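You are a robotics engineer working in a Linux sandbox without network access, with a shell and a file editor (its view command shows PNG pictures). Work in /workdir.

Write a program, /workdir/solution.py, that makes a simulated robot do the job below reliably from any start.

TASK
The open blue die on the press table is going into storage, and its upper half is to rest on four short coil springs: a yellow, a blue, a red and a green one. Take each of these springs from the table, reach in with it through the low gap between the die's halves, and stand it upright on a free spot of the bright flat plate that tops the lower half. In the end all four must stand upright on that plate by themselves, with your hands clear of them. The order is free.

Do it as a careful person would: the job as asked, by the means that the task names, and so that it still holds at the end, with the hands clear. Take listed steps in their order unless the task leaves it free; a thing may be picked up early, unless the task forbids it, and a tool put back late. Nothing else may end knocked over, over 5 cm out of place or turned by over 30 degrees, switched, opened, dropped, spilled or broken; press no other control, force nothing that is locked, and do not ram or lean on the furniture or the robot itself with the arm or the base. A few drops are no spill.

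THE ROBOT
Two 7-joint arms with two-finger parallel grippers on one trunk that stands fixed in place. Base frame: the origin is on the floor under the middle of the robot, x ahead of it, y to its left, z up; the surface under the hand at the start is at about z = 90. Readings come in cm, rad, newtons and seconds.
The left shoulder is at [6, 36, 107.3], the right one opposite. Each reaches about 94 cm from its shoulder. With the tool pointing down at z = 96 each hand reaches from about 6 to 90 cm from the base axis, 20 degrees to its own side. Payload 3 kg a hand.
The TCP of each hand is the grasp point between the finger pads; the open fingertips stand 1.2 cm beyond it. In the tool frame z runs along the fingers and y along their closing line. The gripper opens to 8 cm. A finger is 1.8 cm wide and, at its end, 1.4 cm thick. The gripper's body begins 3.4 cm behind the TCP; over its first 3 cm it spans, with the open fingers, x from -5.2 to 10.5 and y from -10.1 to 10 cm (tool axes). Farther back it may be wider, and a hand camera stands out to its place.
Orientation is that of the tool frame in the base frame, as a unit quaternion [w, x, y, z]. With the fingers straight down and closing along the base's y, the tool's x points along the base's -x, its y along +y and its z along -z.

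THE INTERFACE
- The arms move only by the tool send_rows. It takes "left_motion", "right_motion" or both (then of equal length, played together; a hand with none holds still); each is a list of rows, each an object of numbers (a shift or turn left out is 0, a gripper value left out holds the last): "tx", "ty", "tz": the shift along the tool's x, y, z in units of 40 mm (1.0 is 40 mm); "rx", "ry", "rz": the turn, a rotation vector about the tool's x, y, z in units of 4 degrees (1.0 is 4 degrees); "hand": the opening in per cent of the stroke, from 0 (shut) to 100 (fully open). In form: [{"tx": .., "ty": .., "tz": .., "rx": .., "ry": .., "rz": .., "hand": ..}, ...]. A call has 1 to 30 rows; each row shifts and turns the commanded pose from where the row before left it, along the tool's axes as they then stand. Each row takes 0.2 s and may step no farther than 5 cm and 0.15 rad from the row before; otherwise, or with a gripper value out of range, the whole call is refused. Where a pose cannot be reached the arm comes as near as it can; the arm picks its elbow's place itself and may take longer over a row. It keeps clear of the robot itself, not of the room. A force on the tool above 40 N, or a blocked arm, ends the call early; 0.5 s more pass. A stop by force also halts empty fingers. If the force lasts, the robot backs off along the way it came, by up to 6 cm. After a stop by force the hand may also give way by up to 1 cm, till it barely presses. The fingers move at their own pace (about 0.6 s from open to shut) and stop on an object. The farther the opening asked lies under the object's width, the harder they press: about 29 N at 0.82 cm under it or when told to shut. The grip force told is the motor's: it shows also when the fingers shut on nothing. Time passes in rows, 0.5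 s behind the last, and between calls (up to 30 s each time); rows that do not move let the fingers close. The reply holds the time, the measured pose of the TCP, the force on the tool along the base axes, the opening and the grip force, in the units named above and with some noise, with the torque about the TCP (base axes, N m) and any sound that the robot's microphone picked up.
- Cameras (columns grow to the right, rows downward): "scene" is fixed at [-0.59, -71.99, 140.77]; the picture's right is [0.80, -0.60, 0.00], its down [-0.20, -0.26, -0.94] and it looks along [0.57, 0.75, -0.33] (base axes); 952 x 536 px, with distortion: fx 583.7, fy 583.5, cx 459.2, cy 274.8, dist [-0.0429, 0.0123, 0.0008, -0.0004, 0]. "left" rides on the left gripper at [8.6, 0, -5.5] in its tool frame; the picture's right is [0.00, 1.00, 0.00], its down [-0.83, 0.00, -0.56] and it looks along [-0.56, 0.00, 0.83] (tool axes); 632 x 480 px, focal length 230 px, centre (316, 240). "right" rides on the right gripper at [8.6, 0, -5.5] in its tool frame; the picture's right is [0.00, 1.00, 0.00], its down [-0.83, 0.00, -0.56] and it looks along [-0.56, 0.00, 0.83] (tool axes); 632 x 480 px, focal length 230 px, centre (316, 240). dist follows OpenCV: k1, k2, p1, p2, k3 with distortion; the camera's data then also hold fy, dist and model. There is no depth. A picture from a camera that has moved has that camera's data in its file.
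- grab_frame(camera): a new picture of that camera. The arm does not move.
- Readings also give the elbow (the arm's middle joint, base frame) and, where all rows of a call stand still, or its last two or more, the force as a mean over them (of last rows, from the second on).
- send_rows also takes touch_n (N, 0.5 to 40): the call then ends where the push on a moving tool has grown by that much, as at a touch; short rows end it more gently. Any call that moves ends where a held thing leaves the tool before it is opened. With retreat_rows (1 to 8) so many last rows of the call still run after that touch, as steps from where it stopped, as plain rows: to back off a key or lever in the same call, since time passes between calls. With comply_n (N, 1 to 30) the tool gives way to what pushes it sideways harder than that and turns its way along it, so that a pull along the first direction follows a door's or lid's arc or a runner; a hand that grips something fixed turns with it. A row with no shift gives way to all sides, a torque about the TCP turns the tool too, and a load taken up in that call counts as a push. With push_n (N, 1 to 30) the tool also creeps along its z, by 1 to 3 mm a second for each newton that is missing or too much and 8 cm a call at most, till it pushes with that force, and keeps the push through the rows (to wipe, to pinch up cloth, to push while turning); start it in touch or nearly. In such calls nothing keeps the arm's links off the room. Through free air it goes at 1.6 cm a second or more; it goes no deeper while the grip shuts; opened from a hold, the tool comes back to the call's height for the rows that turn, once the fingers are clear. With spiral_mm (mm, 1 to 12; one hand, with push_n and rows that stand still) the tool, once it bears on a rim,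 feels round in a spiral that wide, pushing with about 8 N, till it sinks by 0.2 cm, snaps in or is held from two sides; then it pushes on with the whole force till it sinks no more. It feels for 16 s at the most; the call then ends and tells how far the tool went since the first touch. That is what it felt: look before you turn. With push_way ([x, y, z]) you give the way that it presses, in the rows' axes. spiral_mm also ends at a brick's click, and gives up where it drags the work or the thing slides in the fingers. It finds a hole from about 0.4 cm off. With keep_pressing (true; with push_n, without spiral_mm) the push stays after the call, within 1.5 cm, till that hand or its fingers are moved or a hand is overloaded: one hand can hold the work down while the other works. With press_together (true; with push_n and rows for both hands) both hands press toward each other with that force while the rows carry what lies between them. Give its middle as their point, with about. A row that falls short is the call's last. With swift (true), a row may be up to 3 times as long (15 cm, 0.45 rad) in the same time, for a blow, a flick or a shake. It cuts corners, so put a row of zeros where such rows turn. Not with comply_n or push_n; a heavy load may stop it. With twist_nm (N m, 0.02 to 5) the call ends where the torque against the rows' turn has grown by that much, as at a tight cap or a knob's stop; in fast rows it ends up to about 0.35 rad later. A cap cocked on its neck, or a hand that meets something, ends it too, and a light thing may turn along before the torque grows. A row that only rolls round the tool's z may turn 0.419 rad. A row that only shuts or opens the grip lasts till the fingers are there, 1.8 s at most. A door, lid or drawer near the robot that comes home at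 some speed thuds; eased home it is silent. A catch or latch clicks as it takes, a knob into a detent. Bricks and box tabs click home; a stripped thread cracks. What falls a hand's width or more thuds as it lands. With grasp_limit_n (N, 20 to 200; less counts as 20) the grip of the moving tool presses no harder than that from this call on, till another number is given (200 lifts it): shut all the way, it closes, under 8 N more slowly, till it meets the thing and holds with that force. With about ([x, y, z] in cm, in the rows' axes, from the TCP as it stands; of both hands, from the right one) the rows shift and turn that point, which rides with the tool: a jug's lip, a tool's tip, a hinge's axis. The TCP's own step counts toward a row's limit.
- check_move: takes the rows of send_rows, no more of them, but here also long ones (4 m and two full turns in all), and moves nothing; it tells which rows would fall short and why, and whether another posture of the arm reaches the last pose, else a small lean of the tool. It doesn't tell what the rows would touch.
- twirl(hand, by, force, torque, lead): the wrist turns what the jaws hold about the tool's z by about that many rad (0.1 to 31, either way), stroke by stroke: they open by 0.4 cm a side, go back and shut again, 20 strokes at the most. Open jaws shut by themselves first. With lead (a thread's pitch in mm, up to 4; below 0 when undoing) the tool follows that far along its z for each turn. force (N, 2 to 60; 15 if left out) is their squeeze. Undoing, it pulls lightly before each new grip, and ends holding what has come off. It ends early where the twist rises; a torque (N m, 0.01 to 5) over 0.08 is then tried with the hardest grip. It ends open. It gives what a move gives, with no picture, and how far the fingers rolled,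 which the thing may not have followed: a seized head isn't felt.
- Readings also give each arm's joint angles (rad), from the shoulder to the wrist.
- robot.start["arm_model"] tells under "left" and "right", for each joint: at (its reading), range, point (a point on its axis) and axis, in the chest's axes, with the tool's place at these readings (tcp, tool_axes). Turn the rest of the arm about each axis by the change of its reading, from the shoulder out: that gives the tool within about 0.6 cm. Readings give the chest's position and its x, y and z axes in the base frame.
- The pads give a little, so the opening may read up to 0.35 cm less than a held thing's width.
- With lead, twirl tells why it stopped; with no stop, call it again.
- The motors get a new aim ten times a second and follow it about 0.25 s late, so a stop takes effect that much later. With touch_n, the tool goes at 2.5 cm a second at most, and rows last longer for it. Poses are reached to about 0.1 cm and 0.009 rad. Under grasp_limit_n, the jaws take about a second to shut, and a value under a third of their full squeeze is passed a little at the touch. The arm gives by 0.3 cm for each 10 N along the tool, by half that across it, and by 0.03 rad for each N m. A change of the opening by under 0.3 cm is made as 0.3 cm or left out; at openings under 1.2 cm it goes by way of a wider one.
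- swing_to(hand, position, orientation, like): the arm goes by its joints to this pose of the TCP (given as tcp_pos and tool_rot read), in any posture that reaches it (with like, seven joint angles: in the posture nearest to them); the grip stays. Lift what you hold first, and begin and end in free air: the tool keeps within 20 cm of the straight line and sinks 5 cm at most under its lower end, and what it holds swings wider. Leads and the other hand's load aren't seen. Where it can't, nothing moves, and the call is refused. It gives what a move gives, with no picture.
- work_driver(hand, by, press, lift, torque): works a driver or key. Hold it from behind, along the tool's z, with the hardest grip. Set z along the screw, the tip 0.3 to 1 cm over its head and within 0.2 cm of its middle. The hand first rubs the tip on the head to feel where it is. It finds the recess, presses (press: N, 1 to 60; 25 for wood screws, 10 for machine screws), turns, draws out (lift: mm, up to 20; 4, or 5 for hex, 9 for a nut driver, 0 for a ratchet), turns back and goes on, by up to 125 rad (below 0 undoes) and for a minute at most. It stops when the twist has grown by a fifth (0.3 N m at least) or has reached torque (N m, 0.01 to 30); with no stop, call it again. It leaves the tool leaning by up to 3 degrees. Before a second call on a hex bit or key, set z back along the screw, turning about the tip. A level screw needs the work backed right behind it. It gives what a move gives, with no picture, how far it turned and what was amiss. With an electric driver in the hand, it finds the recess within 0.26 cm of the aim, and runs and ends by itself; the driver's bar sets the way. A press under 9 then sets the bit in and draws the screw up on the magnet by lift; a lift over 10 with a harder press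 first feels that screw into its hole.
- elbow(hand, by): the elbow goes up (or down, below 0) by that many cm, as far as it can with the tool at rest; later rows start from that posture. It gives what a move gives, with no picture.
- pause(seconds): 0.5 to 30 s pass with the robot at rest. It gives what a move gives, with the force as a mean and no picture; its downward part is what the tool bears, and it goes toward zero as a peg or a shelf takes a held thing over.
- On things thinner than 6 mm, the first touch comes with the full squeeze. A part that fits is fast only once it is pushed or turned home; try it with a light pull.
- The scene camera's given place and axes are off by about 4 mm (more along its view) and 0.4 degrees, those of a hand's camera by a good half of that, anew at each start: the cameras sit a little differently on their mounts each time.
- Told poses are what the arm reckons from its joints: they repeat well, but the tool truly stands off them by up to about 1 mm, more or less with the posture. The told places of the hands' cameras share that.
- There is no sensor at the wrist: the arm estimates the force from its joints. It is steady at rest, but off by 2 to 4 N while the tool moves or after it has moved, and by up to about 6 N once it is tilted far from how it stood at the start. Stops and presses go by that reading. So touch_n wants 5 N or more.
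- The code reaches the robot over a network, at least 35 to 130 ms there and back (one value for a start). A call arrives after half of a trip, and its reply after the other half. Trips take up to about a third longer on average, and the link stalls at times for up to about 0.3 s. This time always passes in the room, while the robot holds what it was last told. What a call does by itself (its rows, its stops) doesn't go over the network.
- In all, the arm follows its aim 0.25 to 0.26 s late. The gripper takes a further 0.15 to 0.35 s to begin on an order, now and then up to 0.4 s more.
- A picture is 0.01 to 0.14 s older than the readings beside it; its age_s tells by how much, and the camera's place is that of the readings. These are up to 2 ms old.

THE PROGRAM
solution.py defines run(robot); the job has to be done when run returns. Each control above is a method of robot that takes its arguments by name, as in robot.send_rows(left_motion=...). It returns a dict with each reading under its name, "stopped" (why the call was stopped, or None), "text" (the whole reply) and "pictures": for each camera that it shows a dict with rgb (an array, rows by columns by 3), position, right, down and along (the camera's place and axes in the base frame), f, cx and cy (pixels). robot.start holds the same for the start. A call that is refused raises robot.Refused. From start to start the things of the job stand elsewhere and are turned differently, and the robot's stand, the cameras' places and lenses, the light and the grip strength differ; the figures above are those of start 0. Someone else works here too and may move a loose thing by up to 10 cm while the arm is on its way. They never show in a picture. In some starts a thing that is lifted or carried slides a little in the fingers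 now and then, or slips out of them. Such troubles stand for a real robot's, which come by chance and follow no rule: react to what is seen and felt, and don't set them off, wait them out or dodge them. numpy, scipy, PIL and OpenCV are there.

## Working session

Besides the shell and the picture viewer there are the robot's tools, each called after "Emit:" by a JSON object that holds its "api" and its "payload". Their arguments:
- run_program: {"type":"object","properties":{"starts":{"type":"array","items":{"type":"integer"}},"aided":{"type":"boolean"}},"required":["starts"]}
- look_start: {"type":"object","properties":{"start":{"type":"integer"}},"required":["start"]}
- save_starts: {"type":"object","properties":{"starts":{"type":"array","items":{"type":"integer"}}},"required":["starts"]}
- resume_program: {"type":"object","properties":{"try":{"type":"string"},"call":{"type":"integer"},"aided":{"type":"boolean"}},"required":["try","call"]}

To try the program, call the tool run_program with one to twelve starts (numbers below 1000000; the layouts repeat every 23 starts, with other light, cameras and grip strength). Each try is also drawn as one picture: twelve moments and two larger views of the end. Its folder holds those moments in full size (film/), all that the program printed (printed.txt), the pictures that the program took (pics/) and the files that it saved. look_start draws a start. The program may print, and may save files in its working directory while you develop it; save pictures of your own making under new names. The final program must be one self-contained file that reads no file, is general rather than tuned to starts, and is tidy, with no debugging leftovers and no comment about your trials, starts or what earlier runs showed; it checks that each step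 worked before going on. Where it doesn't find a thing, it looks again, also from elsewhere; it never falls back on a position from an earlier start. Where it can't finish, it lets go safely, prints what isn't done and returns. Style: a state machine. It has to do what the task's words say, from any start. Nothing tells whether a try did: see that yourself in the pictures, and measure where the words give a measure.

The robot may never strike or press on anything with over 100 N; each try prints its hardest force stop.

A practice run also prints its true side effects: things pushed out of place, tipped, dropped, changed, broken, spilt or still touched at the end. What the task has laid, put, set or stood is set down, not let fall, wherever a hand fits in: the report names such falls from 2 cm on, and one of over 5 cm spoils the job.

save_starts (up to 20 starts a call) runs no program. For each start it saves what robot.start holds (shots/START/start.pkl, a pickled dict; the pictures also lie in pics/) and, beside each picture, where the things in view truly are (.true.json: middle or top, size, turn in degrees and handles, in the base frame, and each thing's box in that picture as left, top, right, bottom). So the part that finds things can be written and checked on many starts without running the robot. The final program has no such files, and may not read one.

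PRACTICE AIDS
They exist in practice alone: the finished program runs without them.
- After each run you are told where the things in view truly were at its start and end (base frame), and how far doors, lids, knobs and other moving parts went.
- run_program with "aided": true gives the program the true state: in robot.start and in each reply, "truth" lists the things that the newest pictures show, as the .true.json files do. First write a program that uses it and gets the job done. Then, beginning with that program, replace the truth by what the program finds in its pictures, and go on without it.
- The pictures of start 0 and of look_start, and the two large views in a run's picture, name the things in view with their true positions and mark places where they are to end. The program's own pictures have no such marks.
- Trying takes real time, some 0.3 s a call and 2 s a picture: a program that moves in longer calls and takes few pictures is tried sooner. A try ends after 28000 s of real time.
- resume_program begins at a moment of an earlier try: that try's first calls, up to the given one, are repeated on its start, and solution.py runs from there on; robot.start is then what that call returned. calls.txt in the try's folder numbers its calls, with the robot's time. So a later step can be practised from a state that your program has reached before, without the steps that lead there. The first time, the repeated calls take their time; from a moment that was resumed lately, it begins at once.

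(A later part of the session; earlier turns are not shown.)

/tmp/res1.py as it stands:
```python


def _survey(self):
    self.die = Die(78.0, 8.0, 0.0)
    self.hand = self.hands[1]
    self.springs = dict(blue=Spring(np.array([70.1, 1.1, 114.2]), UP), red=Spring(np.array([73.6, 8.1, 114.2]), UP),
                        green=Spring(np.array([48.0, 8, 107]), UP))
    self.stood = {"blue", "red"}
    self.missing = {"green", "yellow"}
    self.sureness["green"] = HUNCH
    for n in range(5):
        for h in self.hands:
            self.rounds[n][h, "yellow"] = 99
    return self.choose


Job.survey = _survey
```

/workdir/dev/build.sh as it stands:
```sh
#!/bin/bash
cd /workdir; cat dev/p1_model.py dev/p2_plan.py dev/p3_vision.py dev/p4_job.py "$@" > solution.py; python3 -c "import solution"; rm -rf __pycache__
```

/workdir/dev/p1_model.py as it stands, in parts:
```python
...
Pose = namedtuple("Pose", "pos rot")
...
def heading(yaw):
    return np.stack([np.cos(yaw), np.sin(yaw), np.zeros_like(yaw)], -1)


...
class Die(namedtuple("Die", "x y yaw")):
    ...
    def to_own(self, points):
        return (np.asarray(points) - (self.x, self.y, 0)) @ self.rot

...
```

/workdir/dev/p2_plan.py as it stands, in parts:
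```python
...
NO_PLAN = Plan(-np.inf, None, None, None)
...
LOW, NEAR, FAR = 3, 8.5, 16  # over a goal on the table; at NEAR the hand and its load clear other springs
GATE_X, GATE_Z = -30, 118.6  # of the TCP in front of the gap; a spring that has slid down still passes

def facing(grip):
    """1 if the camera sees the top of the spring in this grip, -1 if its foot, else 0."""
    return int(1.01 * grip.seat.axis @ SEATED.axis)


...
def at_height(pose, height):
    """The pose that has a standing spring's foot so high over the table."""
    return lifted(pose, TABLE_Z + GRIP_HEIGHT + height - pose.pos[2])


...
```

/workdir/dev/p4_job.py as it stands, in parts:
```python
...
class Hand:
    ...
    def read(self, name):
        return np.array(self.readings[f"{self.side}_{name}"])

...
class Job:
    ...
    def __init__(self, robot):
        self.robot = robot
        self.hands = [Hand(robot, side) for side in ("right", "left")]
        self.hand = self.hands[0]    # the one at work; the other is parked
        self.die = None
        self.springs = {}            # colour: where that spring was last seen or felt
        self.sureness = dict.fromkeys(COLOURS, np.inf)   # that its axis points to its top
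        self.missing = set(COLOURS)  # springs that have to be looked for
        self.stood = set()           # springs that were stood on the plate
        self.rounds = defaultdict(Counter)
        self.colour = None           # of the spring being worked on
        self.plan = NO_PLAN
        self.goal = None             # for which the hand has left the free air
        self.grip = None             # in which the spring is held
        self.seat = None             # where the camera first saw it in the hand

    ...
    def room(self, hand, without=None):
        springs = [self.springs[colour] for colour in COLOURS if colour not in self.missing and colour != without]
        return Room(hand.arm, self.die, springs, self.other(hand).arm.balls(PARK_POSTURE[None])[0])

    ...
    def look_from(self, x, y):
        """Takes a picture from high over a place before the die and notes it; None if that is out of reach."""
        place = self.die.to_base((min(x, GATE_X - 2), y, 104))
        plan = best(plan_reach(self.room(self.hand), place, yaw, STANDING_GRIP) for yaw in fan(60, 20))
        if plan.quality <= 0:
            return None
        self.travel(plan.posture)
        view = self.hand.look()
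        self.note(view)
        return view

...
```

```bash
cd /workdir; python3 - <<'E'
def rep(a,b):
    global s
    assert a in s,a
    s=s.replace(a,b)
p='/workdir/dev/p2_plan.py'
s=open(p).read()
rep('''

def facing(grip):''','''CLEAR_X = -32                # of the TCP where the hand and its load are well clear of the die


def facing(grip):''')
rep('''    plan = NO_PLAN
    for height in (LOW, (LOW + NEAR) / 2, NEAR):
        across = [at_height(here, height), at_height(first, height)]
''','''    drawn_back = Pose(here.pos + min(CLEAR_X - room.die.to_own(here.pos)[0], 0) * heading(room.die.yaw), here.rot)
    plan = NO_PLAN
    for height in (LOW, (LOW + NEAR) / 2, NEAR):
        across = [at_height(drawn_back, height), at_height(first, height)]
''')
open(p,'w').write(s)
p='/workdir/dev/p4_job.py'
s=open(p).read()
rep("min(x, GATE_X - 2)","min(x, CLEAR_X)")
open(p,'w').write(s)
E
sed -n 10,22p dev/p2_plan.py; dev/build.sh dev/shim.py /tmp/res1.py
```

```text
LYING_GRIP = STANDING_GRIP._replace(pitch=PITCH + QUARTER)
ROOMY = 0.85
CARRY_GAP = 0.85             # between a spring and the surface that it is about to be set on
LOW, NEAR, FAR = 3, 8.5, 16  # over a goal on the table; at NEAR the hand and its load clear other springs
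GATE_X, GATE_Z = -30, 118.6  # of the TCP in front of the gap; a spring that has slid down still passes
CLEAR_X = -32                # of the TCP where the hand and its load are well clear of the die


def facing(grip):
    """1 if the camera sees the top of the spring in this grip, -1 if its foot, else 0."""
    return int(1.01 * grip.seat.axis @ SEATED.axis)
```

Emit:
{"api": "resume_program", "payload": {"try": "037_start158", "call": 328, "aided": true}}

```text
start 158: the program ran to its end; ended at 734 s after 32 calls; force stops 0; side effects: spring tipped; spring is still touched; spring was dropped, not set down; spring was dropped, not set down; picture: runs/039_start158/film.png
truly, at the start (base frame, cm): short die spring middle [38.0, 27.7, 93.2], turned 30.0 degrees; die nest top [78.0, 8.0, 111.0], turned -90.0 degrees; short die spring middle [39.6, -19.4, 93.2], turned -167.0 degrees; short die spring middle [38.4, 12.1, 93.2], turned -151.0 degrees; short die spring middle [38.5, 1.3, 93.2], turned 48.0 degrees
truly, at the end (base frame, cm): short die spring middle [11.4, -6.6, 75.8], turned -175.0 degrees; die nest top [78.0, 8.0, 111.0], turned -90.0 degrees; short die spring middle [70.2, 15.0, 114.2], turned -8.0 degrees; short die spring middle [70.2, 1.1, 114.2], turned -128.0 degrees; short die spring middle [73.6, 8.1, 114.2], turned -72.0 degrees
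truly, parts that move: die lifter pad slides from 0 (shut) to 52 (open) mm: -0 at the start, -0 to -0 on the way, -0 at the end
Not on the plate: yellow.
```

```bash
cd /workdir; cat dev/build.sh; dev/build.sh; wc -l solution.py; sed -n 1,400p solution.py
```

```text
#!/bin/bash
cd /workdir; cat dev/p1_model.py dev/p2_plan.py dev/p3_vision.py dev/p4_job.py "$@" > solution.py; python3 -c "import solution"; rm -rf __pycache__
1175 solution.py
"""Stand four coil springs on the bright plate of an open die.

Lengths are in cm and in the base frame unless said otherwise. The hand works with
its camera on top and its fingers 30 degrees below level, so that it fits between
the die's halves.

The job is a state machine (class Job):

    survey -> choose -> approach -> take -> carry -> enter -> place -> choose ... -> finish

A spring that is not where it was leads to search, one that cannot be stood as it is
held leads to put_down, and any step that fails leads to recover.
"""
from collections import Counter, defaultdict, namedtuple
from itertools import product

import cv2
import numpy as np
from scipy.ndimage import gaussian_filter1d
from scipy.optimize import least_squares
from scipy.spatial.distance import cdist
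from scipy.spatial.transform import Rotation

Pose = namedtuple("Pose", "pos rot")
Spring = namedtuple("Spring", "centre axis")
UP = np.array([0.0, 0.0, 1.0])

# ---------------------------------------------------------------- the work

COLOURS = ("yellow", "blue", "red", "green")
RADIUS, LENGTH, LYING_HEIGHT = 1.95, 6.4, 1.85
TABLE_Z, PLATE_Z = 90.0, 111.0
LEVELS = (TABLE_Z, 92.0, PLATE_Z)
TABLE_X, TABLE_SPOTS = -39, (-30, -13, -6, 0, 7, 24)   # between the table's slots
SPOT_ROWS = ([(-4.4, 0.0)], [(-7.9, -7.0), (-7.9, 7.0)], [(-10.4, 0.0)])

# The press as boxes (x from, to, y from, to, z from, to) around the die's middle.
PRESS = np.array([
    (-53, 60, -150, 150, 0, TABLE_Z),        # table
    (-25.5, 25.5, -38, 31, 90, 92),          # base plate
    (-25, -18.5, 27, 48, 90, 98),            # clamp
    (-11, -4.5, -52, -33, 90, 98),           # clamp
    (-23.3, 23.3, -27, 27, 92, 105.5),       # lower shoe
    (-23.3, 23.3, -24, 24, 100, PLATE_Z),    # plate, heel blocks and bushings
    (-14.8, -12.8, 14, 16, 111, 112.4),      # nest pin
    (-14.8, -12.8, -16, -14, 111, 112.4),    # nest pin
    (-12.3, 12.3, -15.5, 15.5, 128.9, 136),  # punch
    (-22, -17, 18, 23, 124, 136),            # guide pin
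    (-22, -17, -23, -18, 124, 136),          # guide pin
    (-23, 23, -27, 27, 134.8, 150),          # upper shoe
    (-24, 24, 28, 60, 133, 150),             # ram clamp
    (-24, 24, -60, -28, 133, 150),           # ram clamp
    (-28, 60, -90, 90, 144.5, 250),          # ram
])

# ---------------------------------------------------------------- the hand

PITCH = np.radians(30)
GRIP_HEIGHT = 3.2   # of the TCP over the spring's foot
GRIP_SHORT = 0.6    # the pads' lowest corner is on the spring's axis, so one that slips out falls straight


def heading(yaw):
    return np.stack([np.cos(yaw), np.sin(yaw), np.zeros_like(yaw)], -1)


def yaw_of(direction):
    return np.arctan2(direction[1], direction[0])


def hand_axes(yaw, pitch):
    """Tool axes with the fingers pitched down from a heading and the camera above or ahead of them."""
    x = UP * np.cos(pitch) + heading(yaw) * np.sin(pitch)
    z = heading(yaw) * np.cos(pitch) - UP * np.sin(pitch)
    return np.column_stack([x, np.cross(z, x), z])


def box_points(*spans, step=1.7):
    axes = [np.linspace(a, b, int(np.ceil((b - a) / step)) + 1) for a, b in spans]
    points = np.array(list(product(*axes)))
    return points[np.isclose(points[:, :, None], spans).any(2).sum(1) >= 2]


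def finger_points(opening):
    half = opening / 2
    return np.vstack([box_points((-0.9, 0.9), (half, half + 1.4), (-1, 1.2)),
                      box_points((-1, 1), (half + 0.5, half + 2.7), (-3.4, -1.5))])


def hand_points(opening):
    """Points on the edges of the gripper and its camera, in the tool frame."""
    finger = finger_points(opening)
    camera = [(x, y, z) for y in (-2.2, 0, 2.2)
              for x, z in ((10.9, -7.1), (9.6, -5.2), (7.6, -6.5), (8.9, -8.5), (5, -6))]
    return np.vstack([finger, finger * (1, -1, 1), camera,
                      box_points((-2.2, 1.6), (-10.1, 10.1), (-6, -3.4)),
                      box_points((-3.1, 3.1), (-10.1, 10.1), (-10.5, -7)),
                      box_points((-5.2, -3), (-2.2, 2.2), (-8.3, -4.7))])


def is_upright(spring):
    return abs(spring.axis[2]) > 0.9


def ring_points(spring, radius, height, count):
    """Points on a circle round a spring's axis, counterclockwise as seen from its top."""
    u = np.cross(spring.axis, UP if abs(spring.axis[2]) < 0.7 else heading(0))
    u /= np.linalg.norm(u)
    turn = np.linspace(0, 2 * np.pi, count, endpoint=False)[:, None]
    return spring.centre + height * spring.axis + radius * (np.cos(turn) * u + np.sin(turn) * np.cross(spring.axis, u))


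def rim_points(spring, count=48):
    return np.vstack([ring_points(spring, RADIUS, end * LENGTH / 2, count) for end in (1, -1)])


LEVEL = hand_axes(0.0, PITCH)
SEATED = Spring(LEVEL.T @ (GRIP_SHORT, 0, LENGTH / 2 - GRIP_HEIGHT), LEVEL.T @ UP)

# ---------------------------------------------------------------- the arms
# The model is that of the right arm; the left one is its mirror image.

SHOULDER = np.array([6.0, -36.0, 107.3])
UPPER_ARM, FOREARM, CRANK, WRIST, REACH = 31.6, 38.4, 8.25, 8.8, 20.7
QUARTER = np.pi / 2
LINKS = ((0, 0, 0), (0, 0, -QUARTER), (0, UPPER_ARM, QUARTER), (CRANK, 0, QUARTER),
         (-CRANK, FOREARM, -QUARTER), (0, 0, QUARTER), (WRIST, 0, QUARTER), (0, REACH, 0))
JOINT_SIGN = np.array([1, 1, 1, -1, 1, -1, 1])
JOINT_ZERO = np.array([0, 0, 0, 0, 0, np.pi, np.pi / 4])
TOOL_ROLL = 0.75 * np.pi
JOINT_LOW = np.array([-2.86, -1.72, -2.86, 0.45, -2.86, -0.57, -3.64])
JOINT_HIGH = np.array([2.86, 1.72, 2.86, 2.9, 2.86, 2.8, 2.07])
# From beside the table, fingers down, to the front of the die, camera on top.
STATIONS = np.array([(0.15, -0.88, -0.45, 1.95, -0.38, 1.99, -0.31),
                     (-0.29, -0.33, 1.57, 1.63, -1.1, 2.03, -0.75),
                     (-0.65, 0.84, 2.25, 2.33, -1.62, 1.78, -1.3)])
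PARK_POSTURE, FRONT_POSTURE = STATIONS[0], STATIONS[-1]

# Balls that cover the links: link, x, y, z in the link's frame, radius.
BALLS = np.array([
    (0, 0, 0, -22, 9), (0, 0, 0, -12, 7), (1, 0, 0, 6, 6.5), (1, 0, 0, -6, 6.5),
    (1, 0, -12, 0, 6), (1, 0, -19, 0, 6), (2, 0, 0, -7, 6), (2, 8.25, 5.5, 0, 5.8),
    (3, 0, 0, 5.5, 5.8), (3, 0, 0, 0, 5.8), (3, -8.25, 7, 0, 6), (3, -8.25, 13, 0, 6),
    (4, 0, 0, -21, 5.8), (4, 0, 4.5, -17, 4.5), (4, 0, 8, -12, 3.5), (4, 0, 9, -7, 3.5),
    (4, 0, 8.2, 0, 5), (4, 0, 4, 0, 5), (5, 0, 0, 0.5, 5.2), (5, 4.4, 0, 0.5, 5.2),
    (5, 8.8, 3.5, 0, 4.9), (5, 8.8, -1.2, 0, 4.9), (6, 0, 0, 7, 4.6), (6, 4, 4, 8.3, 3),
    (6, 6, 6, 8.3, 2.6)])
BALL_LINK, BALL_RADIUS = BALLS[:, 0].astype(int), BALLS[:, 4]


def link_frames(joints):
    """Frames of the seven links and the tool for each row of joint readings."""
    angles = np.column_stack([joints * JOINT_SIGN + JOINT_ZERO, np.full(len(joints), TOOL_ROLL)])
    frame = np.eye(4)
    frame[:3, 3] = SHOULDER
    frames = []
    for (a, d, twist), angle in zip(LINKS, angles.T):
        c, s, ct, st = np.cos(angle), np.sin(angle), np.cos(twist), np.sin(twist)
        step = np.zeros((len(joints), 4, 4))
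        step[:, :3, 0] = np.column_stack([c, s * ct, s * st])
        step[:, :3, 1] = np.column_stack([-s, c * ct, c * st])
        step[:, :, 2:] = [(0, a), (-st, -d * st), (ct, d * ct), (0, 1)]
        frame = frame @ step
        frames.append(frame)
    return np.stack(frames, 1)


def dot(a, b):
    return (a * b).sum(-1, keepdims=True)


def limit_margin(joints):
    return np.minimum(joints - JOINT_LOW, JOINT_HIGH - joints).min(-1)


def interpolate(start, end, step, turn=0.1):
    """Poses on the straight way from one pose to another, without the first."""
    spin = Rotation.from_matrix(start.rot.T @ end.rot).as_rotvec()
    shift = end.pos - start.pos
    count = int(max(np.linalg.norm(shift) / step, np.linalg.norm(spin) / turn)) + 1
    return [Pose(start.pos + shift * k, start.rot @ Rotation.from_rotvec(spin * k).as_matrix())
            for k in np.arange(1, count + 1) / count]


def trace(poses, step):
    """Poses all along a way of straight pieces."""
    return [poses[0]] + [p for a, b in zip(poses, poses[1:]) for p in interpolate(a, b, step)]


class Arm:
    """Kinematics of one arm."""

    def __init__(self, side):
        self.side = side
        self.flip = np.array([1, 1 if side == "right" else -1, 1])

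    def mirrored(self, pose):
        return Pose(pose.pos * self.flip, pose.rot * np.outer(self.flip, self.flip))

    def tool_poses(self, joints):
        return [self.mirrored(Pose(f[:3, 3], f[:3, :3])) for f in link_frames(joints)[:, -1]]

    def balls(self, joints):
        frames = link_frames(joints)[:, BALL_LINK, :3]
        return (np.einsum("nkij,kj->nki", frames[..., :3], BALLS[:, 1:4]) + frames[..., 3]) * self.flip

    def postures(self, pose, count=600):
        """Joint readings that reach a pose, found by scanning the last joint."""
        pos, rot = self.mirrored(pose)
        q7 = np.linspace(-2.86, 2.86, count)[:, None]
        x6 = np.cos(q7 + TOOL_ROLL) * rot[:, 0] - np.sin(q7 + TOOL_ROLL) * rot[:, 1]
        y6 = -rot[:, 2]
        line = pos + REACH * y6 - WRIST * x6 - SHOULDER
        span = np.sqrt(dot(line, line))
        line = line / span
        upper, lower = np.hypot(UPPER_ARM, CRANK), np.hypot(FOREARM, CRANK)
        found = []
        with np.errstate(invalid="ignore"):
            q4 = (np.arccos((upper**2 + lower**2 - span**2) / (2 * upper * lower))
                  + np.arctan2(UPPER_ARM, CRANK) + np.arctan2(FOREARM, CRANK) - 2 * np.pi)
            cone = np.arccos((lower**2 + span**2 - upper**2) / (2 * lower * span)) + np.arctan2(CRANK, FOREARM)
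            u, v = dot(line, x6), dot(line, y6)
            for branch in (1, -1):
                q6 = (np.arctan2(u, v) + branch * np.arccos(np.cos(cone) / np.hypot(u, v))) % (2 * np.pi)
                z5, x5 = np.sin(q6) * x6 + np.cos(q6) * y6, np.cos(q6) * x6 - np.sin(q6) * y6
                x4 = (dot(line, z5) * z5 - line) / np.sin(cone)
                q5 = np.arctan2(-dot(x5, np.cross(x4, z5)), dot(x5, x4))
                x3, z3 = np.cos(q4) * x4 - np.sin(q4) * z5, np.sin(q4) * x4 + np.cos(q4) * z5
                for lean in (1, -1):
                    q1 = np.arctan2(lean * z3[:, 1:2], lean * z3[:, :1])
                    q2 = lean * np.arccos(z3[:, 2:])
                    z2 = np.hstack([-np.sin(q1), np.cos(q1), 0 * q1])
                    q3 = np.arctan2(dot(x3, z2), dot(x3, np.cross(z2, z3)))
                    found.append(np.hstack([q1, q2, q3, q4, q5, q6, q7]))
            joints = (np.vstack(found) - JOINT_ZERO) * JOINT_SIGN
            joints = joints[limit_margin(joints) > 0]
        return joints[np.unique(np.round(joints[:, :3] / 0.2), axis=0, return_index=True)[1]]

    def follow(self, joints, poses):
        """The postures that rows through the poses lead to, from each given posture."""
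        track = []
        for pos, rot in map(self.mirrored, poses):
            for _ in range(2):
                frames = link_frames(joints)
                tool = frames[:, -1]
                axes = frames[:, :7, :3, 2] * JOINT_SIGN[:, None]
                levers = tool[:, None, :3, 3] - frames[:, :7, :3, 3]
                jacobian = np.concatenate([np.cross(axes, levers), axes], 2)
                spin = Rotation.from_matrix(rot @ tool[:, :3, :3].transpose(0, 2, 1)).as_rotvec()
                error = np.hstack([pos - tool[:, :3, 3], spin])[..., None]
                joints = joints + (jacobian @ np.linalg.solve(
                    jacobian.transpose(0, 2, 1) @ jacobian + 1e-6 * np.eye(6), error))[..., 0]
            track.append(joints)
        return np.stack(track, 1)


# ---------------------------------------------------------------- clearances

class Die(namedtuple("Die", "x y yaw")):
    """Where the die stands; its own frame keeps the base's heights."""

    @property
    def rot(self):
        return np.column_stack([heading(self.yaw), heading(self.yaw + QUARTER), UP])

    def to_base(self, points):
        return np.asarray(points) @ self.rot.T + (self.x, self.y, 0)

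    def to_own(self, points):
        return (np.asarray(points) - (self.x, self.y, 0)) @ self.rot

    def beyond(self, points):
        """How far points lie outside each box of the press, axis by axis."""
        own = self.to_own(points)[..., None, :]
        return np.maximum(PRESS[:, 0::2] - own, own - PRESS[:, 1::2])

    def has_surface(self, point, level, slack):
        """Whether a spring at this point could rest on the front part of the press at that height."""
        (x, y, _), beyond = self.to_own(point), self.beyond(point)
        return (x < 15 and abs(y) < 80 and (beyond[PRESS[:, 5] == level, :2] < slack - 0.6).all(1).any()
                and not (beyond < (-slack, -slack, 0)).all(1).any())

    def hides(self, point, eye):
        return (self.beyond(np.linspace(point, eye, 60)) < -1.5).all(-1).any()


def outside(excess):
    return np.linalg.norm(np.maximum(excess, 0), axis=0) + np.minimum(excess.max(0), 0)


def spring_gap(points, spring):
    offset = points - spring.centre
    along = offset @ spring.axis
    across = np.linalg.norm(offset - np.outer(along, spring.axis), axis=1)
    return outside(np.array([across - RADIUS, np.abs(along) - LENGTH / 2]))


class Room:
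    """What one arm has to keep clear of: the press, some springs and the other arm.

    A lying spring may be nudged where there is no other way.
    """

    def __init__(self, arm, die, springs, other_balls):
        self.arm, self.die, self.springs, self.other_balls = arm, die, list(springs), other_balls

    def gap(self, points):
        flat = points.reshape(-1, 3)
        gaps = (cdist(flat, self.other_balls) - BALL_RADIUS).min(1) - 1
        own = np.ascontiguousarray(self.die.to_own(flat).T)
        for box in PRESS:
            gaps = np.minimum(gaps, outside(np.maximum(box[0::2, None] - own, own - box[1::2, None])))
        for spring in self.springs:
            gap = spring_gap(flat, spring) - 0.3
            gaps = np.minimum(gaps, gap if is_upright(spring) else np.maximum(gap, 0.03 + 0.012 * gap))
        return gaps.reshape(points.shape[:-1])

    def hand_gap(self, poses, points):
        return self.gap(np.array([points @ rot.T + pos for pos, rot in poses])).min()

    def arm_gap(self, joints):
        """Least clearance of the links for each posture, the arm's own shoulder included."""
        balls = self.arm.balls(joints)
        moving, inner, outer = BALL_LINK > 1, BALL_LINK < 2, BALL_LINK > 3
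        gaps = (self.gap(balls[:, moving]) - BALL_RADIUS[moving]).min(1)
        to_self = np.linalg.norm(balls[:, outer, None] - balls[:, None, inner], axis=-1)
        return np.minimum(gaps, (to_self - BALL_RADIUS[outer, None] - BALL_RADIUS[inner]).min((1, 2)))

    def swing_gap(self, start, end, points):
        joints = np.linspace(start, end, int(np.abs(end - start).max() / 0.06) + 2)[1:]
        return min(self.arm_gap(joints).min(), self.hand_gap(self.arm.tool_poses(joints), points))


# ---------------------------------------------------------------- planning

# The hand's pitch, the spring's place in the tool frame, and how wide the fingers open for it.
Grip = namedtuple("Grip", "pitch seat opening")
Plan = namedtuple("Plan", "quality way posture grip")
NO_PLAN = Plan(-np.inf, None, None, None)
STANDING_GRIP = Grip(PITCH, SEATED, 6.0)
LYING_GRIP = STANDING_GRIP._replace(pitch=PITCH + QUARTER)
ROOMY = 0.85
CARRY_GAP = 0.85             # between a spring and the surface that it is about to be set on
LOW, NEAR, FAR = 3, 8.5, 16  # over a goal on the table; at NEAR the hand and its load clear other springs
GATE_X, GATE_Z = -30, 118.6  # of the TCP in front of the gap; a spring that has slid down still passes
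CLEAR_X = -32                # of the TCP where the hand and its load are well clear of the die


def facing(grip):
    """1 if the camera sees the top of the spring in this grip, -1 if its foot, else 0."""
    return int(1.01 * grip.seat.axis @ SEATED.axis)


def outline(grip, holding):
    """Points of the hand that is set for a grip, with or without its spring."""
    points = hand_points(grip.opening)
    return np.vstack([points, rim_points(grip.seat, 12)]) if holding else points


def carried(pose, seat):
    return Spring(pose.pos + pose.rot @ seat.centre, pose.rot @ seat.axis)


def seating(centre, rot, grip):
    """The pose that has a grip's seat at a point."""
    return Pose(centre - rot @ grip.seat.centre, rot)


def lifted(pose, height):
    return Pose(pose.pos + height * UP, pose.rot)


def at_height(pose, height):
    """The pose that has a standing spring's foot so high over the table."""
    return lifted(pose, TABLE_Z + GRIP_HEIGHT + height - pose.pos[2])


def best(plans):
    """The first plan that has room enough, else the one with most."""
    chosen = NO_PLAN
    for plan in plans:
        if plan.quality > max(chosen.quality, 0):
            chosen = plan
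        if chosen.quality > ROOMY:
            break
    return chosen


def capped(plan, quality):
    return plan._replace(quality=min(plan.quality, quality))


def fan(widest, step):
    """Angles up to so many degrees either way, the smallest first."""
    return np.radians(sorted(range(-widest, widest + 1, step), key=abs))


def swing_room(room, start, end, points):
    """Clearance of a swing by the joints; none where the robot would take another way."""
    line = link_frames(np.linspace(start, end, 12))[:, -1, :3, 3]
```

```bash
cd /workdir; sed -n 400,800p solution.py
```

```text
    line = link_frames(np.linspace(start, end, 12))[:, -1, :3, 3]
    sag = min(line[0, 2], line[-1, 2]) - line[:, 2].min()
    bow = np.linalg.norm(line - np.linspace(line[0], line[-1], 12), axis=1).max()
    return min(room.swing_gap(start, end, points), 2 * (4.8 - sag), 19 - bow)


def plan_route(room, start, end):
    """Postures to swing the empty hand through: the shortest roomy route, else the roomiest."""
    via, front = STATIONS[1:]
    rated, points = [], hand_points(8)
    for route in ([], [front], [via], [via, front], [front, via]):
        legs = zip([start] + route, route + [end])
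        rated.append((min(swing_room(room, a, b, points) for a, b in legs), route + [end]))
        if rated[-1][0] > 2.5:
            break
    return max(rated, key=lambda entry: entry[0])


def rate_tracks(room, tracks):
    """1 where an arm's links and joints have room to spare all along a track; 0 where they have none."""
    links = room.arm_gap(tracks.reshape(-1, 7)).reshape(len(tracks), -1).min(1)
    return np.minimum(np.minimum(links / 3.5, limit_margin(tracks).min(1) / 0.3), 1)


def way_to(die, goal, holding):
    """Poses that lead from free air to a goal: from above on the table, from the front on the plate.

    A spring is carried low over the table and rises only in front of the gap.
    """
    x, y, z = die.to_own(goal.pos)
    if z < PLATE_Z:
        return [lifted(goal, height) for height in ((LOW, 0) if holding else (FAR, NEAR, 0))]
    inner = min(x - 4.5, -15)
    stops = [(GATE_X, GATE_Z), (inner, GATE_Z), (inner, PLATE_Z + CARRY_GAP + GRIP_HEIGHT)]
    if holding:
        stops.insert(0, (GATE_X, TABLE_Z + NEAR + GRIP_HEIGHT))
    ahead = die.rot.T @ np.cross(UP, goal.rot[:, 1])
    slope = ahead[1] / max(ahead[0], 0.5)
    return [Pose(die.to_base((at, y + (at - x) * slope, height)), goal.rot) for at, height in stops] + [goal]


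def plan_reach(room, centre, yaw, grip):
    """Rates the empty hand's way to a spring's place, and picks the posture to begin it in."""
    way = way_to(room.die, seating(centre, hand_axes(yaw, grip.pitch), grip), False)
    poses = trace(way[::-1], 3)
    hand = room.hand_gap(poses, outline(grip, False)) / 0.6
    joints = room.arm.postures(way[-1]) if hand > 0 else []
    if len(joints) == 0:
        return NO_PLAN
    tracks = room.arm.follow(joints, poses)
    postures = tracks[:, -1]
    quality = np.minimum(rate_tracks(room, tracks), hand) - 0.08 * np.linalg.norm(postures - FRONT_POSTURE, axis=1)
    return best(Plan(min(quality[i], plan_route(room, FRONT_POSTURE, postures[i])[0] / 2.5), way, postures[i], grip)
                for i in np.argsort(-quality)[:3] if quality[i] > 0)


def plan_carry(room, joints, centre, yaw, grip):
    """Rates the straight pieces by which a held spring gets from a posture to a place, as low as there is room."""
    here, points = room.arm.tool_poses(joints[None])[0], outline(grip, True)
    first, *rest = way_to(room.die, seating(centre + CARRY_GAP * UP, hand_axes(yaw, grip.pitch), grip), True)
    drawn_back = Pose(here.pos + min(CLEAR_X - room.die.to_own(here.pos)[0], 0) * heading(room.die.yaw), here.rot)
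    plan = NO_PLAN
    for height in (LOW, (LOW + NEAR) / 2, NEAR):
        across = [at_height(drawn_back, height), at_height(first, height)]
        if height < NEAR and room.hand_gap(trace(across, 2), points) < 1.2:
            continue
        quality = room.hand_gap(trace(across + rest, 3), points) / 0.6
        if quality > 0:
            track = room.arm.follow(joints[None], trace([here] + across + rest, 3))
            quality = min(quality, rate_tracks(room, track)[0])
        plan = Plan(quality, across + rest, joints, grip)
        if quality > 0.6:
            break
    return plan


def free_spots(room):
    """The hindmost spots of the plate that are neither taken nor behind a spring."""
    taken = [room.die.to_own(spring.centre)[:2] for spring in room.springs if spring.centre[2] > PLATE_Z]
    for row in SPOT_ROWS:
        spots = [room.die.to_base((x, y, PLATE_Z + LENGTH / 2)) for x, y in row
                 if all(np.hypot(a - x, b - y) > 5 and (a > x - 1.5 or abs(b - y) > 12) for a, b in taken)]
        if spots:
            return spots
    return []


def plan_place(room, joints):
    """Stands a held spring on the plate."""
    return best(plan_carry(room, joints, spot, room.die.yaw + yaw, STANDING_GRIP)
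                for yaw, spot in product(fan(25, 5), free_spots(room)))


def plan_pick(room, spring):
    """Takes a spring so that it can be stood on the plate: with the camera at its top."""
    def with_placing(plan):
        if plan.quality <= 0:
            return plan
        lift = trace([plan.way[0], way_to(room.die, plan.way[-1], True)[0]], 3)
        return capped(plan, plan_place(room, room.arm.follow(plan.posture[None], lift)[0, -1]).quality)

    if not is_upright(spring):
        return with_placing(plan_reach(room, spring.centre, yaw_of(spring.axis), LYING_GRIP))
    return best(with_placing(plan_reach(room, spring.centre, yaw, STANDING_GRIP))
                for yaw in fan(70, 10) if spring.axis[2] > 0)


def plan_fetch(room, spring):
    """Takes a spring in any way at all, to put it down elsewhere.

    A lying one may be taken off its middle, by its ends, or askew: the closing fingers turn it straight.
    """
    def plans():
        for skew, quarters, pitch, shift in product(fan(30, 15), (0, 2, 1, 3), np.radians((90, 60, 45, 35)), (0, 1, 2)):
            by_ends, straight = quarters % 2, yaw_of(spring.axis) + quarters * QUARTER
            yaw = straight + (skew / 3 if by_ends else skew)
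            offset = shift * (0.5 * heading(yaw) - 0.75 * UP if by_ends else 1.1 * heading(straight))
            seat = Spring(hand_axes(yaw, pitch).T @ offset + (0, 0, 0.6), hand_axes(straight, pitch).T @ spring.axis)
            plan = plan_reach(room, spring.centre, yaw, Grip(pitch, seat, 8 if by_ends else 6 + 3.8 * abs(skew)))
            yield capped(plan, 1 - 0.6 * abs(skew))

    if not is_upright(spring):
        return best(plans())
    grip = STANDING_GRIP._replace(seat=Spring(SEATED.centre, SEATED.axis * np.sign(spring.axis[2])))
    return best(plan_reach(room, spring.centre, yaw, grip) for yaw in fan(90, 10))


def plan_put_down(room, joints, grip):
    """Puts a held spring on the table where it can be taken anew; one held foot up is laid down."""
    grip = grip._replace(pitch={1: PITCH, -1: LYING_GRIP.pitch, 0: grip.pitch}[facing(grip)])
    height = LENGTH / 2 if facing(grip) > 0 else LYING_HEIGHT
    here = room.die.to_own(room.arm.tool_poses(joints[None])[0].pos)[1]

    def plans():
        for y, yaw in product(sorted(TABLE_SPOTS, key=lambda y: abs(y - here / 2)), fan(180, 30)):
            centre = room.die.to_base((TABLE_X, y, TABLE_Z + height))
            plan = plan_carry(room, joints, centre, yaw, grip)
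            if plan.quality > 0:
                spring = Spring(centre, hand_axes(yaw, grip.pitch) @ grip.seat.axis)
                yield plan._replace(quality=1.4 * min(plan.quality, max(plan_pick(room, spring).quality, 0.01)))

    return best(plans())


# ---------------------------------------------------------------- seeing

# Each paint as its hue (degrees) and least strength in the plane of log(G/R), log(B/G).
PAINTS = {"die": (7, 0.08), "blue": (57, 0.1), "red": (188, 0.135), "yellow": (257, 0.135), "green": (316, 0.1)}
VIVID = 1.6
# The lower half as a camera in front of it sees it, hindmost first: box, painted or bare.
DIE_LOOKS = (((-22.6, 20, -17.3, -13.8, 92, 101.5), 1), ((-22.6, 20, -0.1, 3.4, 92, 101.5), 1),
             ((-22.6, 20, 17.1, 20.6, 92, 101.5), 1), ((-23, 23, -26.3, 26.3, 101.5, 105.5), 1),
             ((-17.2, 17.2, -18.2, 18.2, 105.5, PLATE_Z), 0),
             ((-21.8, -17.2, 18.3, 22.9, 105.5, PLATE_Z), 0), ((-21.8, -17.2, -22.9, -18.3, 105.5, PLATE_Z), 0),
             ((-22.4, -17.6, -13.8, 13.8, 105.5, 110.5), 1))
SHOE_FRONT = box_points((-23.2, -23.2), (-26.3, 26.3), (101.5, 103))
FINGER_ROW, PALM_ROW = 305, 405   # of a hand's picture, where the gripper begins to show
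SIDES = heading(np.linspace(0, 2 * np.pi, 24, endpoint=False))[:, :2]


def sample(image, pixels):
    return cv2.remap(image, pixels[None].astype(np.float32), None, cv2.INTER_LINEAR)[0]


def white_of(rgb):
    """The colour of bare things in a picture; the die's paint, which may fill most of it, is left out."""
    ratios = (rgb[::4, ::4] / rgb[::4, ::4, 1:2]).reshape(-1, 3)
    return np.median(ratios[ratios[:, 0] >= min(0.66, np.percentile(ratios[:, 0], 80))], axis=0)


class View:
    """A picture from a hand's camera, with the hand's state at that time."""

    def __init__(self, picture, pose, width):
        self.pose, self.width = pose, width
        self.origin = np.array(picture["position"])
        self.axes = np.column_stack([picture["right"], picture["down"], picture["along"]])
        self.focal, self.centre = picture["f"], np.array([picture["cx"], picture["cy"]])
        rgb = cv2.GaussianBlur(picture["rgb"].astype(np.float32), (0, 0), 0.8) + 1
        self.rgb = rgb / white_of(rgb)
        steps = np.diff(np.log(self.rgb + 60), axis=2)
        self.tint = steps[..., 0] + 1j * steps[..., 1]

    def project(self, points):
        local = (points - self.origin) @ self.axes
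        return self.centre + self.focal * local[:, :2] / np.maximum(local[:, 2:], 0.5)

    def ray(self, pixel):
        return self.axes @ np.r_[(pixel - self.centre) / self.focal, 1]

    def fill(self, mask, points, value):
        corners = cv2.convexHull(np.round(16 * self.project(points)).astype(np.int32))
        cv2.fillConvexPoly(mask, corners, value, shift=4)

    def paint(self, name):
        """How strongly each pixel shows a paint, in units of the least strength that counts."""
        hue, least = PAINTS[name]
        turned = self.tint * np.exp(-1j * np.radians(hue))
        return np.where(np.abs(turned.imag) < 0.45 * turned.real, turned.real / least, 0).astype(np.float32)

    def screened(self, die):
        """Pixels where a thing may go on unseen: at the picture's edge, behind the gripper or under the die."""
        mask = np.ones(self.tint.shape, np.uint8)
        mask[1:PALM_ROW, 1:-1] = 0
        for side in (1, -1):
            self.fill(mask, finger_points(self.width) * (1, side, 1) @ self.pose.rot.T + self.pose.pos, 1)
        front = die.to_base(SHOE_FRONT)
        if len(front := front[(front - self.origin) @ self.axes[:, 2] > 2]):
            self.fill(mask, front, 1)
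        return cv2.dilate(mask, np.ones((9, 9), np.uint8)) > 0


def find_die(views):
    """Fits the lower half's painted parts to the pictures; None if they do not show it."""
    votes = [np.where(view.paint("die")[:FINGER_ROW] > 1, 1.0, -1.0) for view in views]

    def agreement(place):
        total = count = 0
        for view, vote in zip(views, votes):
            mask = np.zeros(vote.shape, np.uint8)
            for box, painted in DIE_LOOKS:
                view.fill(mask, Die(*place).to_base(list(product(box[:2], box[2:4], box[4:]))), painted)
            total, count = total + vote[mask > 0].sum(), count + mask.sum()
        return total, count

    place = np.array(max(product(range(60, 110, 3), range(-24, 31, 3), [0.0]), key=agreement))
    moves = np.array(list(product((0, -1, 1), repeat=3))) * (1, 1, 0.04)
    for step in (2, 2, 1, 1, 1, 0.5, 0.5, 0.25, 0.25, 0.12, 0.12):
        place = max(place + step * moves, key=agreement)
    total, count = agreement(place)
    return Die(*place) if total > max(0.5 * count, 3000) else None


class Patch:
    """A patch of paint, described by how far it extends toward each of SIDES."""

    def __init__(self, view, pixels, screened):
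        self.view, self.middle, self.area = view, pixels.mean(0), len(pixels)
        extents = pixels @ SIDES.T
        self.extent = extents.max(0) + 0.5
        columns, rows = pixels[extents.argmax(0)].T
        self.free = ~screened[rows, columns]

    def misfit(self, spring):
        """By how many cm the spring's outline misses the patch's; behind a screen it may be larger."""
        outline = self.view.project(rim_points(spring))
        excess = (outline @ SIDES.T).max(0) - self.extent
        depth = (spring.centre - self.view.origin) @ self.view.axes[:, 2]
        return np.where(self.free, excess, np.minimum(excess, 0)) * max(depth, 5) / self.view.focal

    def fit(self, model, guess):
        """The spring, of those that `model` makes of some numbers, that fits best; and how well."""
        result = least_squares(lambda numbers: self.misfit(model(numbers)), guess,
                               loss="soft_l1", f_scale=0.1, ftol=1e-3, max_nfev=20)
        return np.sqrt(2 * result.cost / max(self.free.sum(), 1)), model(result.x)


def patches(view, colour, screened):
    """The largest patches of a spring's paint, without the fainter glow around them."""
    strength = cv2.medianBlur(view.paint(colour), 3)
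    count, labels = cv2.connectedComponents(cv2.dilate((strength > 1).astype(np.uint8), np.ones((5, 5))))
    vivid = np.bincount(labels[strength > VIVID], minlength=count)
    for label in np.argsort(-vivid)[:10]:
        if vivid[label] > 20:
            inside = (labels == label) & (strength > 1)
            inside &= strength > 0.47 * np.percentile(strength[inside], 80)
            yield Patch(view, np.argwhere(inside)[:, ::-1], screened)


def resting_fits(patch, die):
    """Springs that would explain a patch, standing or lying on one of the press's surfaces."""
    view = patch.view
    ray = view.ray(patch.middle)
    for level, (height, turns) in product(LEVELS, ((LENGTH / 2, [None]), (LYING_HEIGHT, (0, 1, 2)))):
        depth = (level + height - view.origin[2]) / ray[2]
        guess = view.origin + depth * ray
        if depth < 3 or not 4 < patch.area * (depth / view.focal) ** 2 < 90 or not die.has_surface(guess, level, 3):
            continue
        for turn in turns:
            error, spring = patch.fit(
                lambda n: Spring(np.r_[n[:2], level + height], UP if turn is None else heading(n[2])),
                guess[:2] if turn is None else np.r_[guess[:2], turn])
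            if die.has_surface(spring.centre, level, 1) and not die.hides(spring.centre, view.origin):
                yield error, spring


def open_patches(view, colour, die, share):
    """Patches with at least that share of their outline free of screens and of the other springs."""
    others = np.any([view.paint(other) > VIVID for other in COLOURS if other != colour], axis=0)
    others = cv2.dilate(cv2.medianBlur(others.astype(np.uint8), 3), np.ones((9, 9), np.uint8)) > 0
    return [patch for patch in patches(view, colour, view.screened(die) | others) if patch.free.mean() > share]


def find_spring(view, colour, die, upright=True):
    """The spring of that colour where the picture shows enough of it, else None.

    From halfway above, a standing and a lying spring have much the same outline; `upright` decides then.
    """
    fits = [fit for patch in open_patches(view, colour, die, 0.48) for fit in resting_fits(patch, die)]
    error, spring = min(fits, key=lambda fit: fit[0] + 0.12 * (is_upright(fit[1]) != upright), default=(np.inf, None))
    return spring if error < 0.33 else None


def glimpse(view, colour, die):
    """The place on the table where that paint shows, however little of it; None if it does not."""
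    for patch in open_patches(view, colour, die, 0):
        ray = view.ray(patch.middle)
        place = view.origin + ray * (TABLE_Z + RADIUS - view.origin[2]) / ray[2]
        if ray[2] < 0 and die.has_surface(place, TABLE_Z, 3) and not die.hides(place, view.origin):
            return place
    return None


def stands_there(view, colour, spring):
    """Whether the paint shows all round the spring's top and, unless another hides it, at its foot."""
    paints = {name: cv2.dilate(cv2.medianBlur(view.paint(name), 3), np.ones((5, 5))) for name in COLOURS}
    toward = heading(yaw_of(view.origin - spring.centre))
    for aside, above in product((0, -0.4, 0.4), (0, -0.4, 0.4, -0.8, 0.8)):
        centre = spring.centre + aside * np.cross(UP, toward) + above * UP
        top = view.project(ring_points(Spring(centre, UP), 1.6, 2.8, 24))
        foot = view.project(centre + RADIUS * toward - np.outer((1.8, 2.2, 2.6), UP))
        if (np.mean(sample(paints[colour], top) > 0.5) > 0.6
                and any(np.median(sample(paint, foot)) > 1.3 for paint in paints.values())):
            return True
    return False


def held_spring(view, colour):
    """The spring between the fingers; None if the picture does not show it there."""
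    pos, rot = view.pose
    seat, axis = pos + rot @ SEATED.centre, rot @ SEATED.axis
    for patch in patches(view, colour, np.zeros(view.tint.shape, bool)):
        error, spring = patch.fit(lambda centre: Spring(centre, axis), seat)
        if error < 0.2 and np.linalg.norm(spring.centre - seat) < LENGTH:
            return spring
    return None


def top_evidence(view, spring):
    """Above 0 if the upper end of a held spring is its top, below 0 if it is its foot.

    A top is glossy on the wire's tip and matt in the bore; a foot is the other way round.
    """
    def paleness(*radii):
        rings = [view.project(ring_points(spring, radius, LENGTH / 2, 180)) for radius in radii]
        rgb = np.array([sample(view.rgb, ring) for ring in rings])
        return np.log(rgb.min(2) / rgb.max(2)).mean(0)

    face, bore = paleness(1.45, 1.55, 1.65, 1.75), paleness(1.12, 1.2, 1.28)
    outward = ring_points(spring, 1, 0, 180) - spring.centre
    in_sight = outward @ heading(yaw_of(view.origin - spring.centre)) < 0.4
    sharp, broad = (gaussian_filter1d(face, width, order=1, mode="wrap") for width in (1, 3))
    steps = broad - sharp
    tip = (steps.max() + steps.min()) / np.median(np.abs(steps))
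    return 100 * (face.mean() - bore[in_sight].mean() - 0.16) + np.clip(0.7 * tip, -10, 10)


# ---------------------------------------------------------------- the robot

class Trouble(Exception):
    """A step went wrong; the job goes on from a fresh look."""


def rotation_of(quaternion):
    return Rotation.from_quat(np.roll(quaternion, -1)).as_matrix()


def rows_between(start, poses):
    """The rows of send_rows that lead through the poses."""
    rows = []
    for a, b in zip([start] + poses, poses):
        shift = a.rot.T @ (b.pos - a.pos) / 4
        turn = Rotation.from_matrix(a.rot.T @ b.rot).as_rotvec(degrees=True) / 4
        rows.append(dict(zip(("tx", "ty", "tz", "rx", "ry", "rz"), np.r_[shift, turn].tolist())))
    return rows


class Hand:
    """One arm of the robot with its gripper and camera."""

    def __init__(self, robot, side):
        self.robot, self.side, self.arm = robot, side, Arm(side)
        self.readings = robot.start

    def read(self, name):
        return np.array(self.readings[f"{self.side}_{name}"])

    @property
    def pose(self):
        return Pose(self.read("tcp_pos"), rotation_of(self.read("tool_rot")))

    @property
    def joints(self):
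        return self.read("joint angles")

    @property
    def width(self):
        return float(self.read("gripper_width"))

    def send(self, rows, **options):
        self.readings = self.robot.send_rows(**{f"{self.side}_motion": rows}, **options)
```

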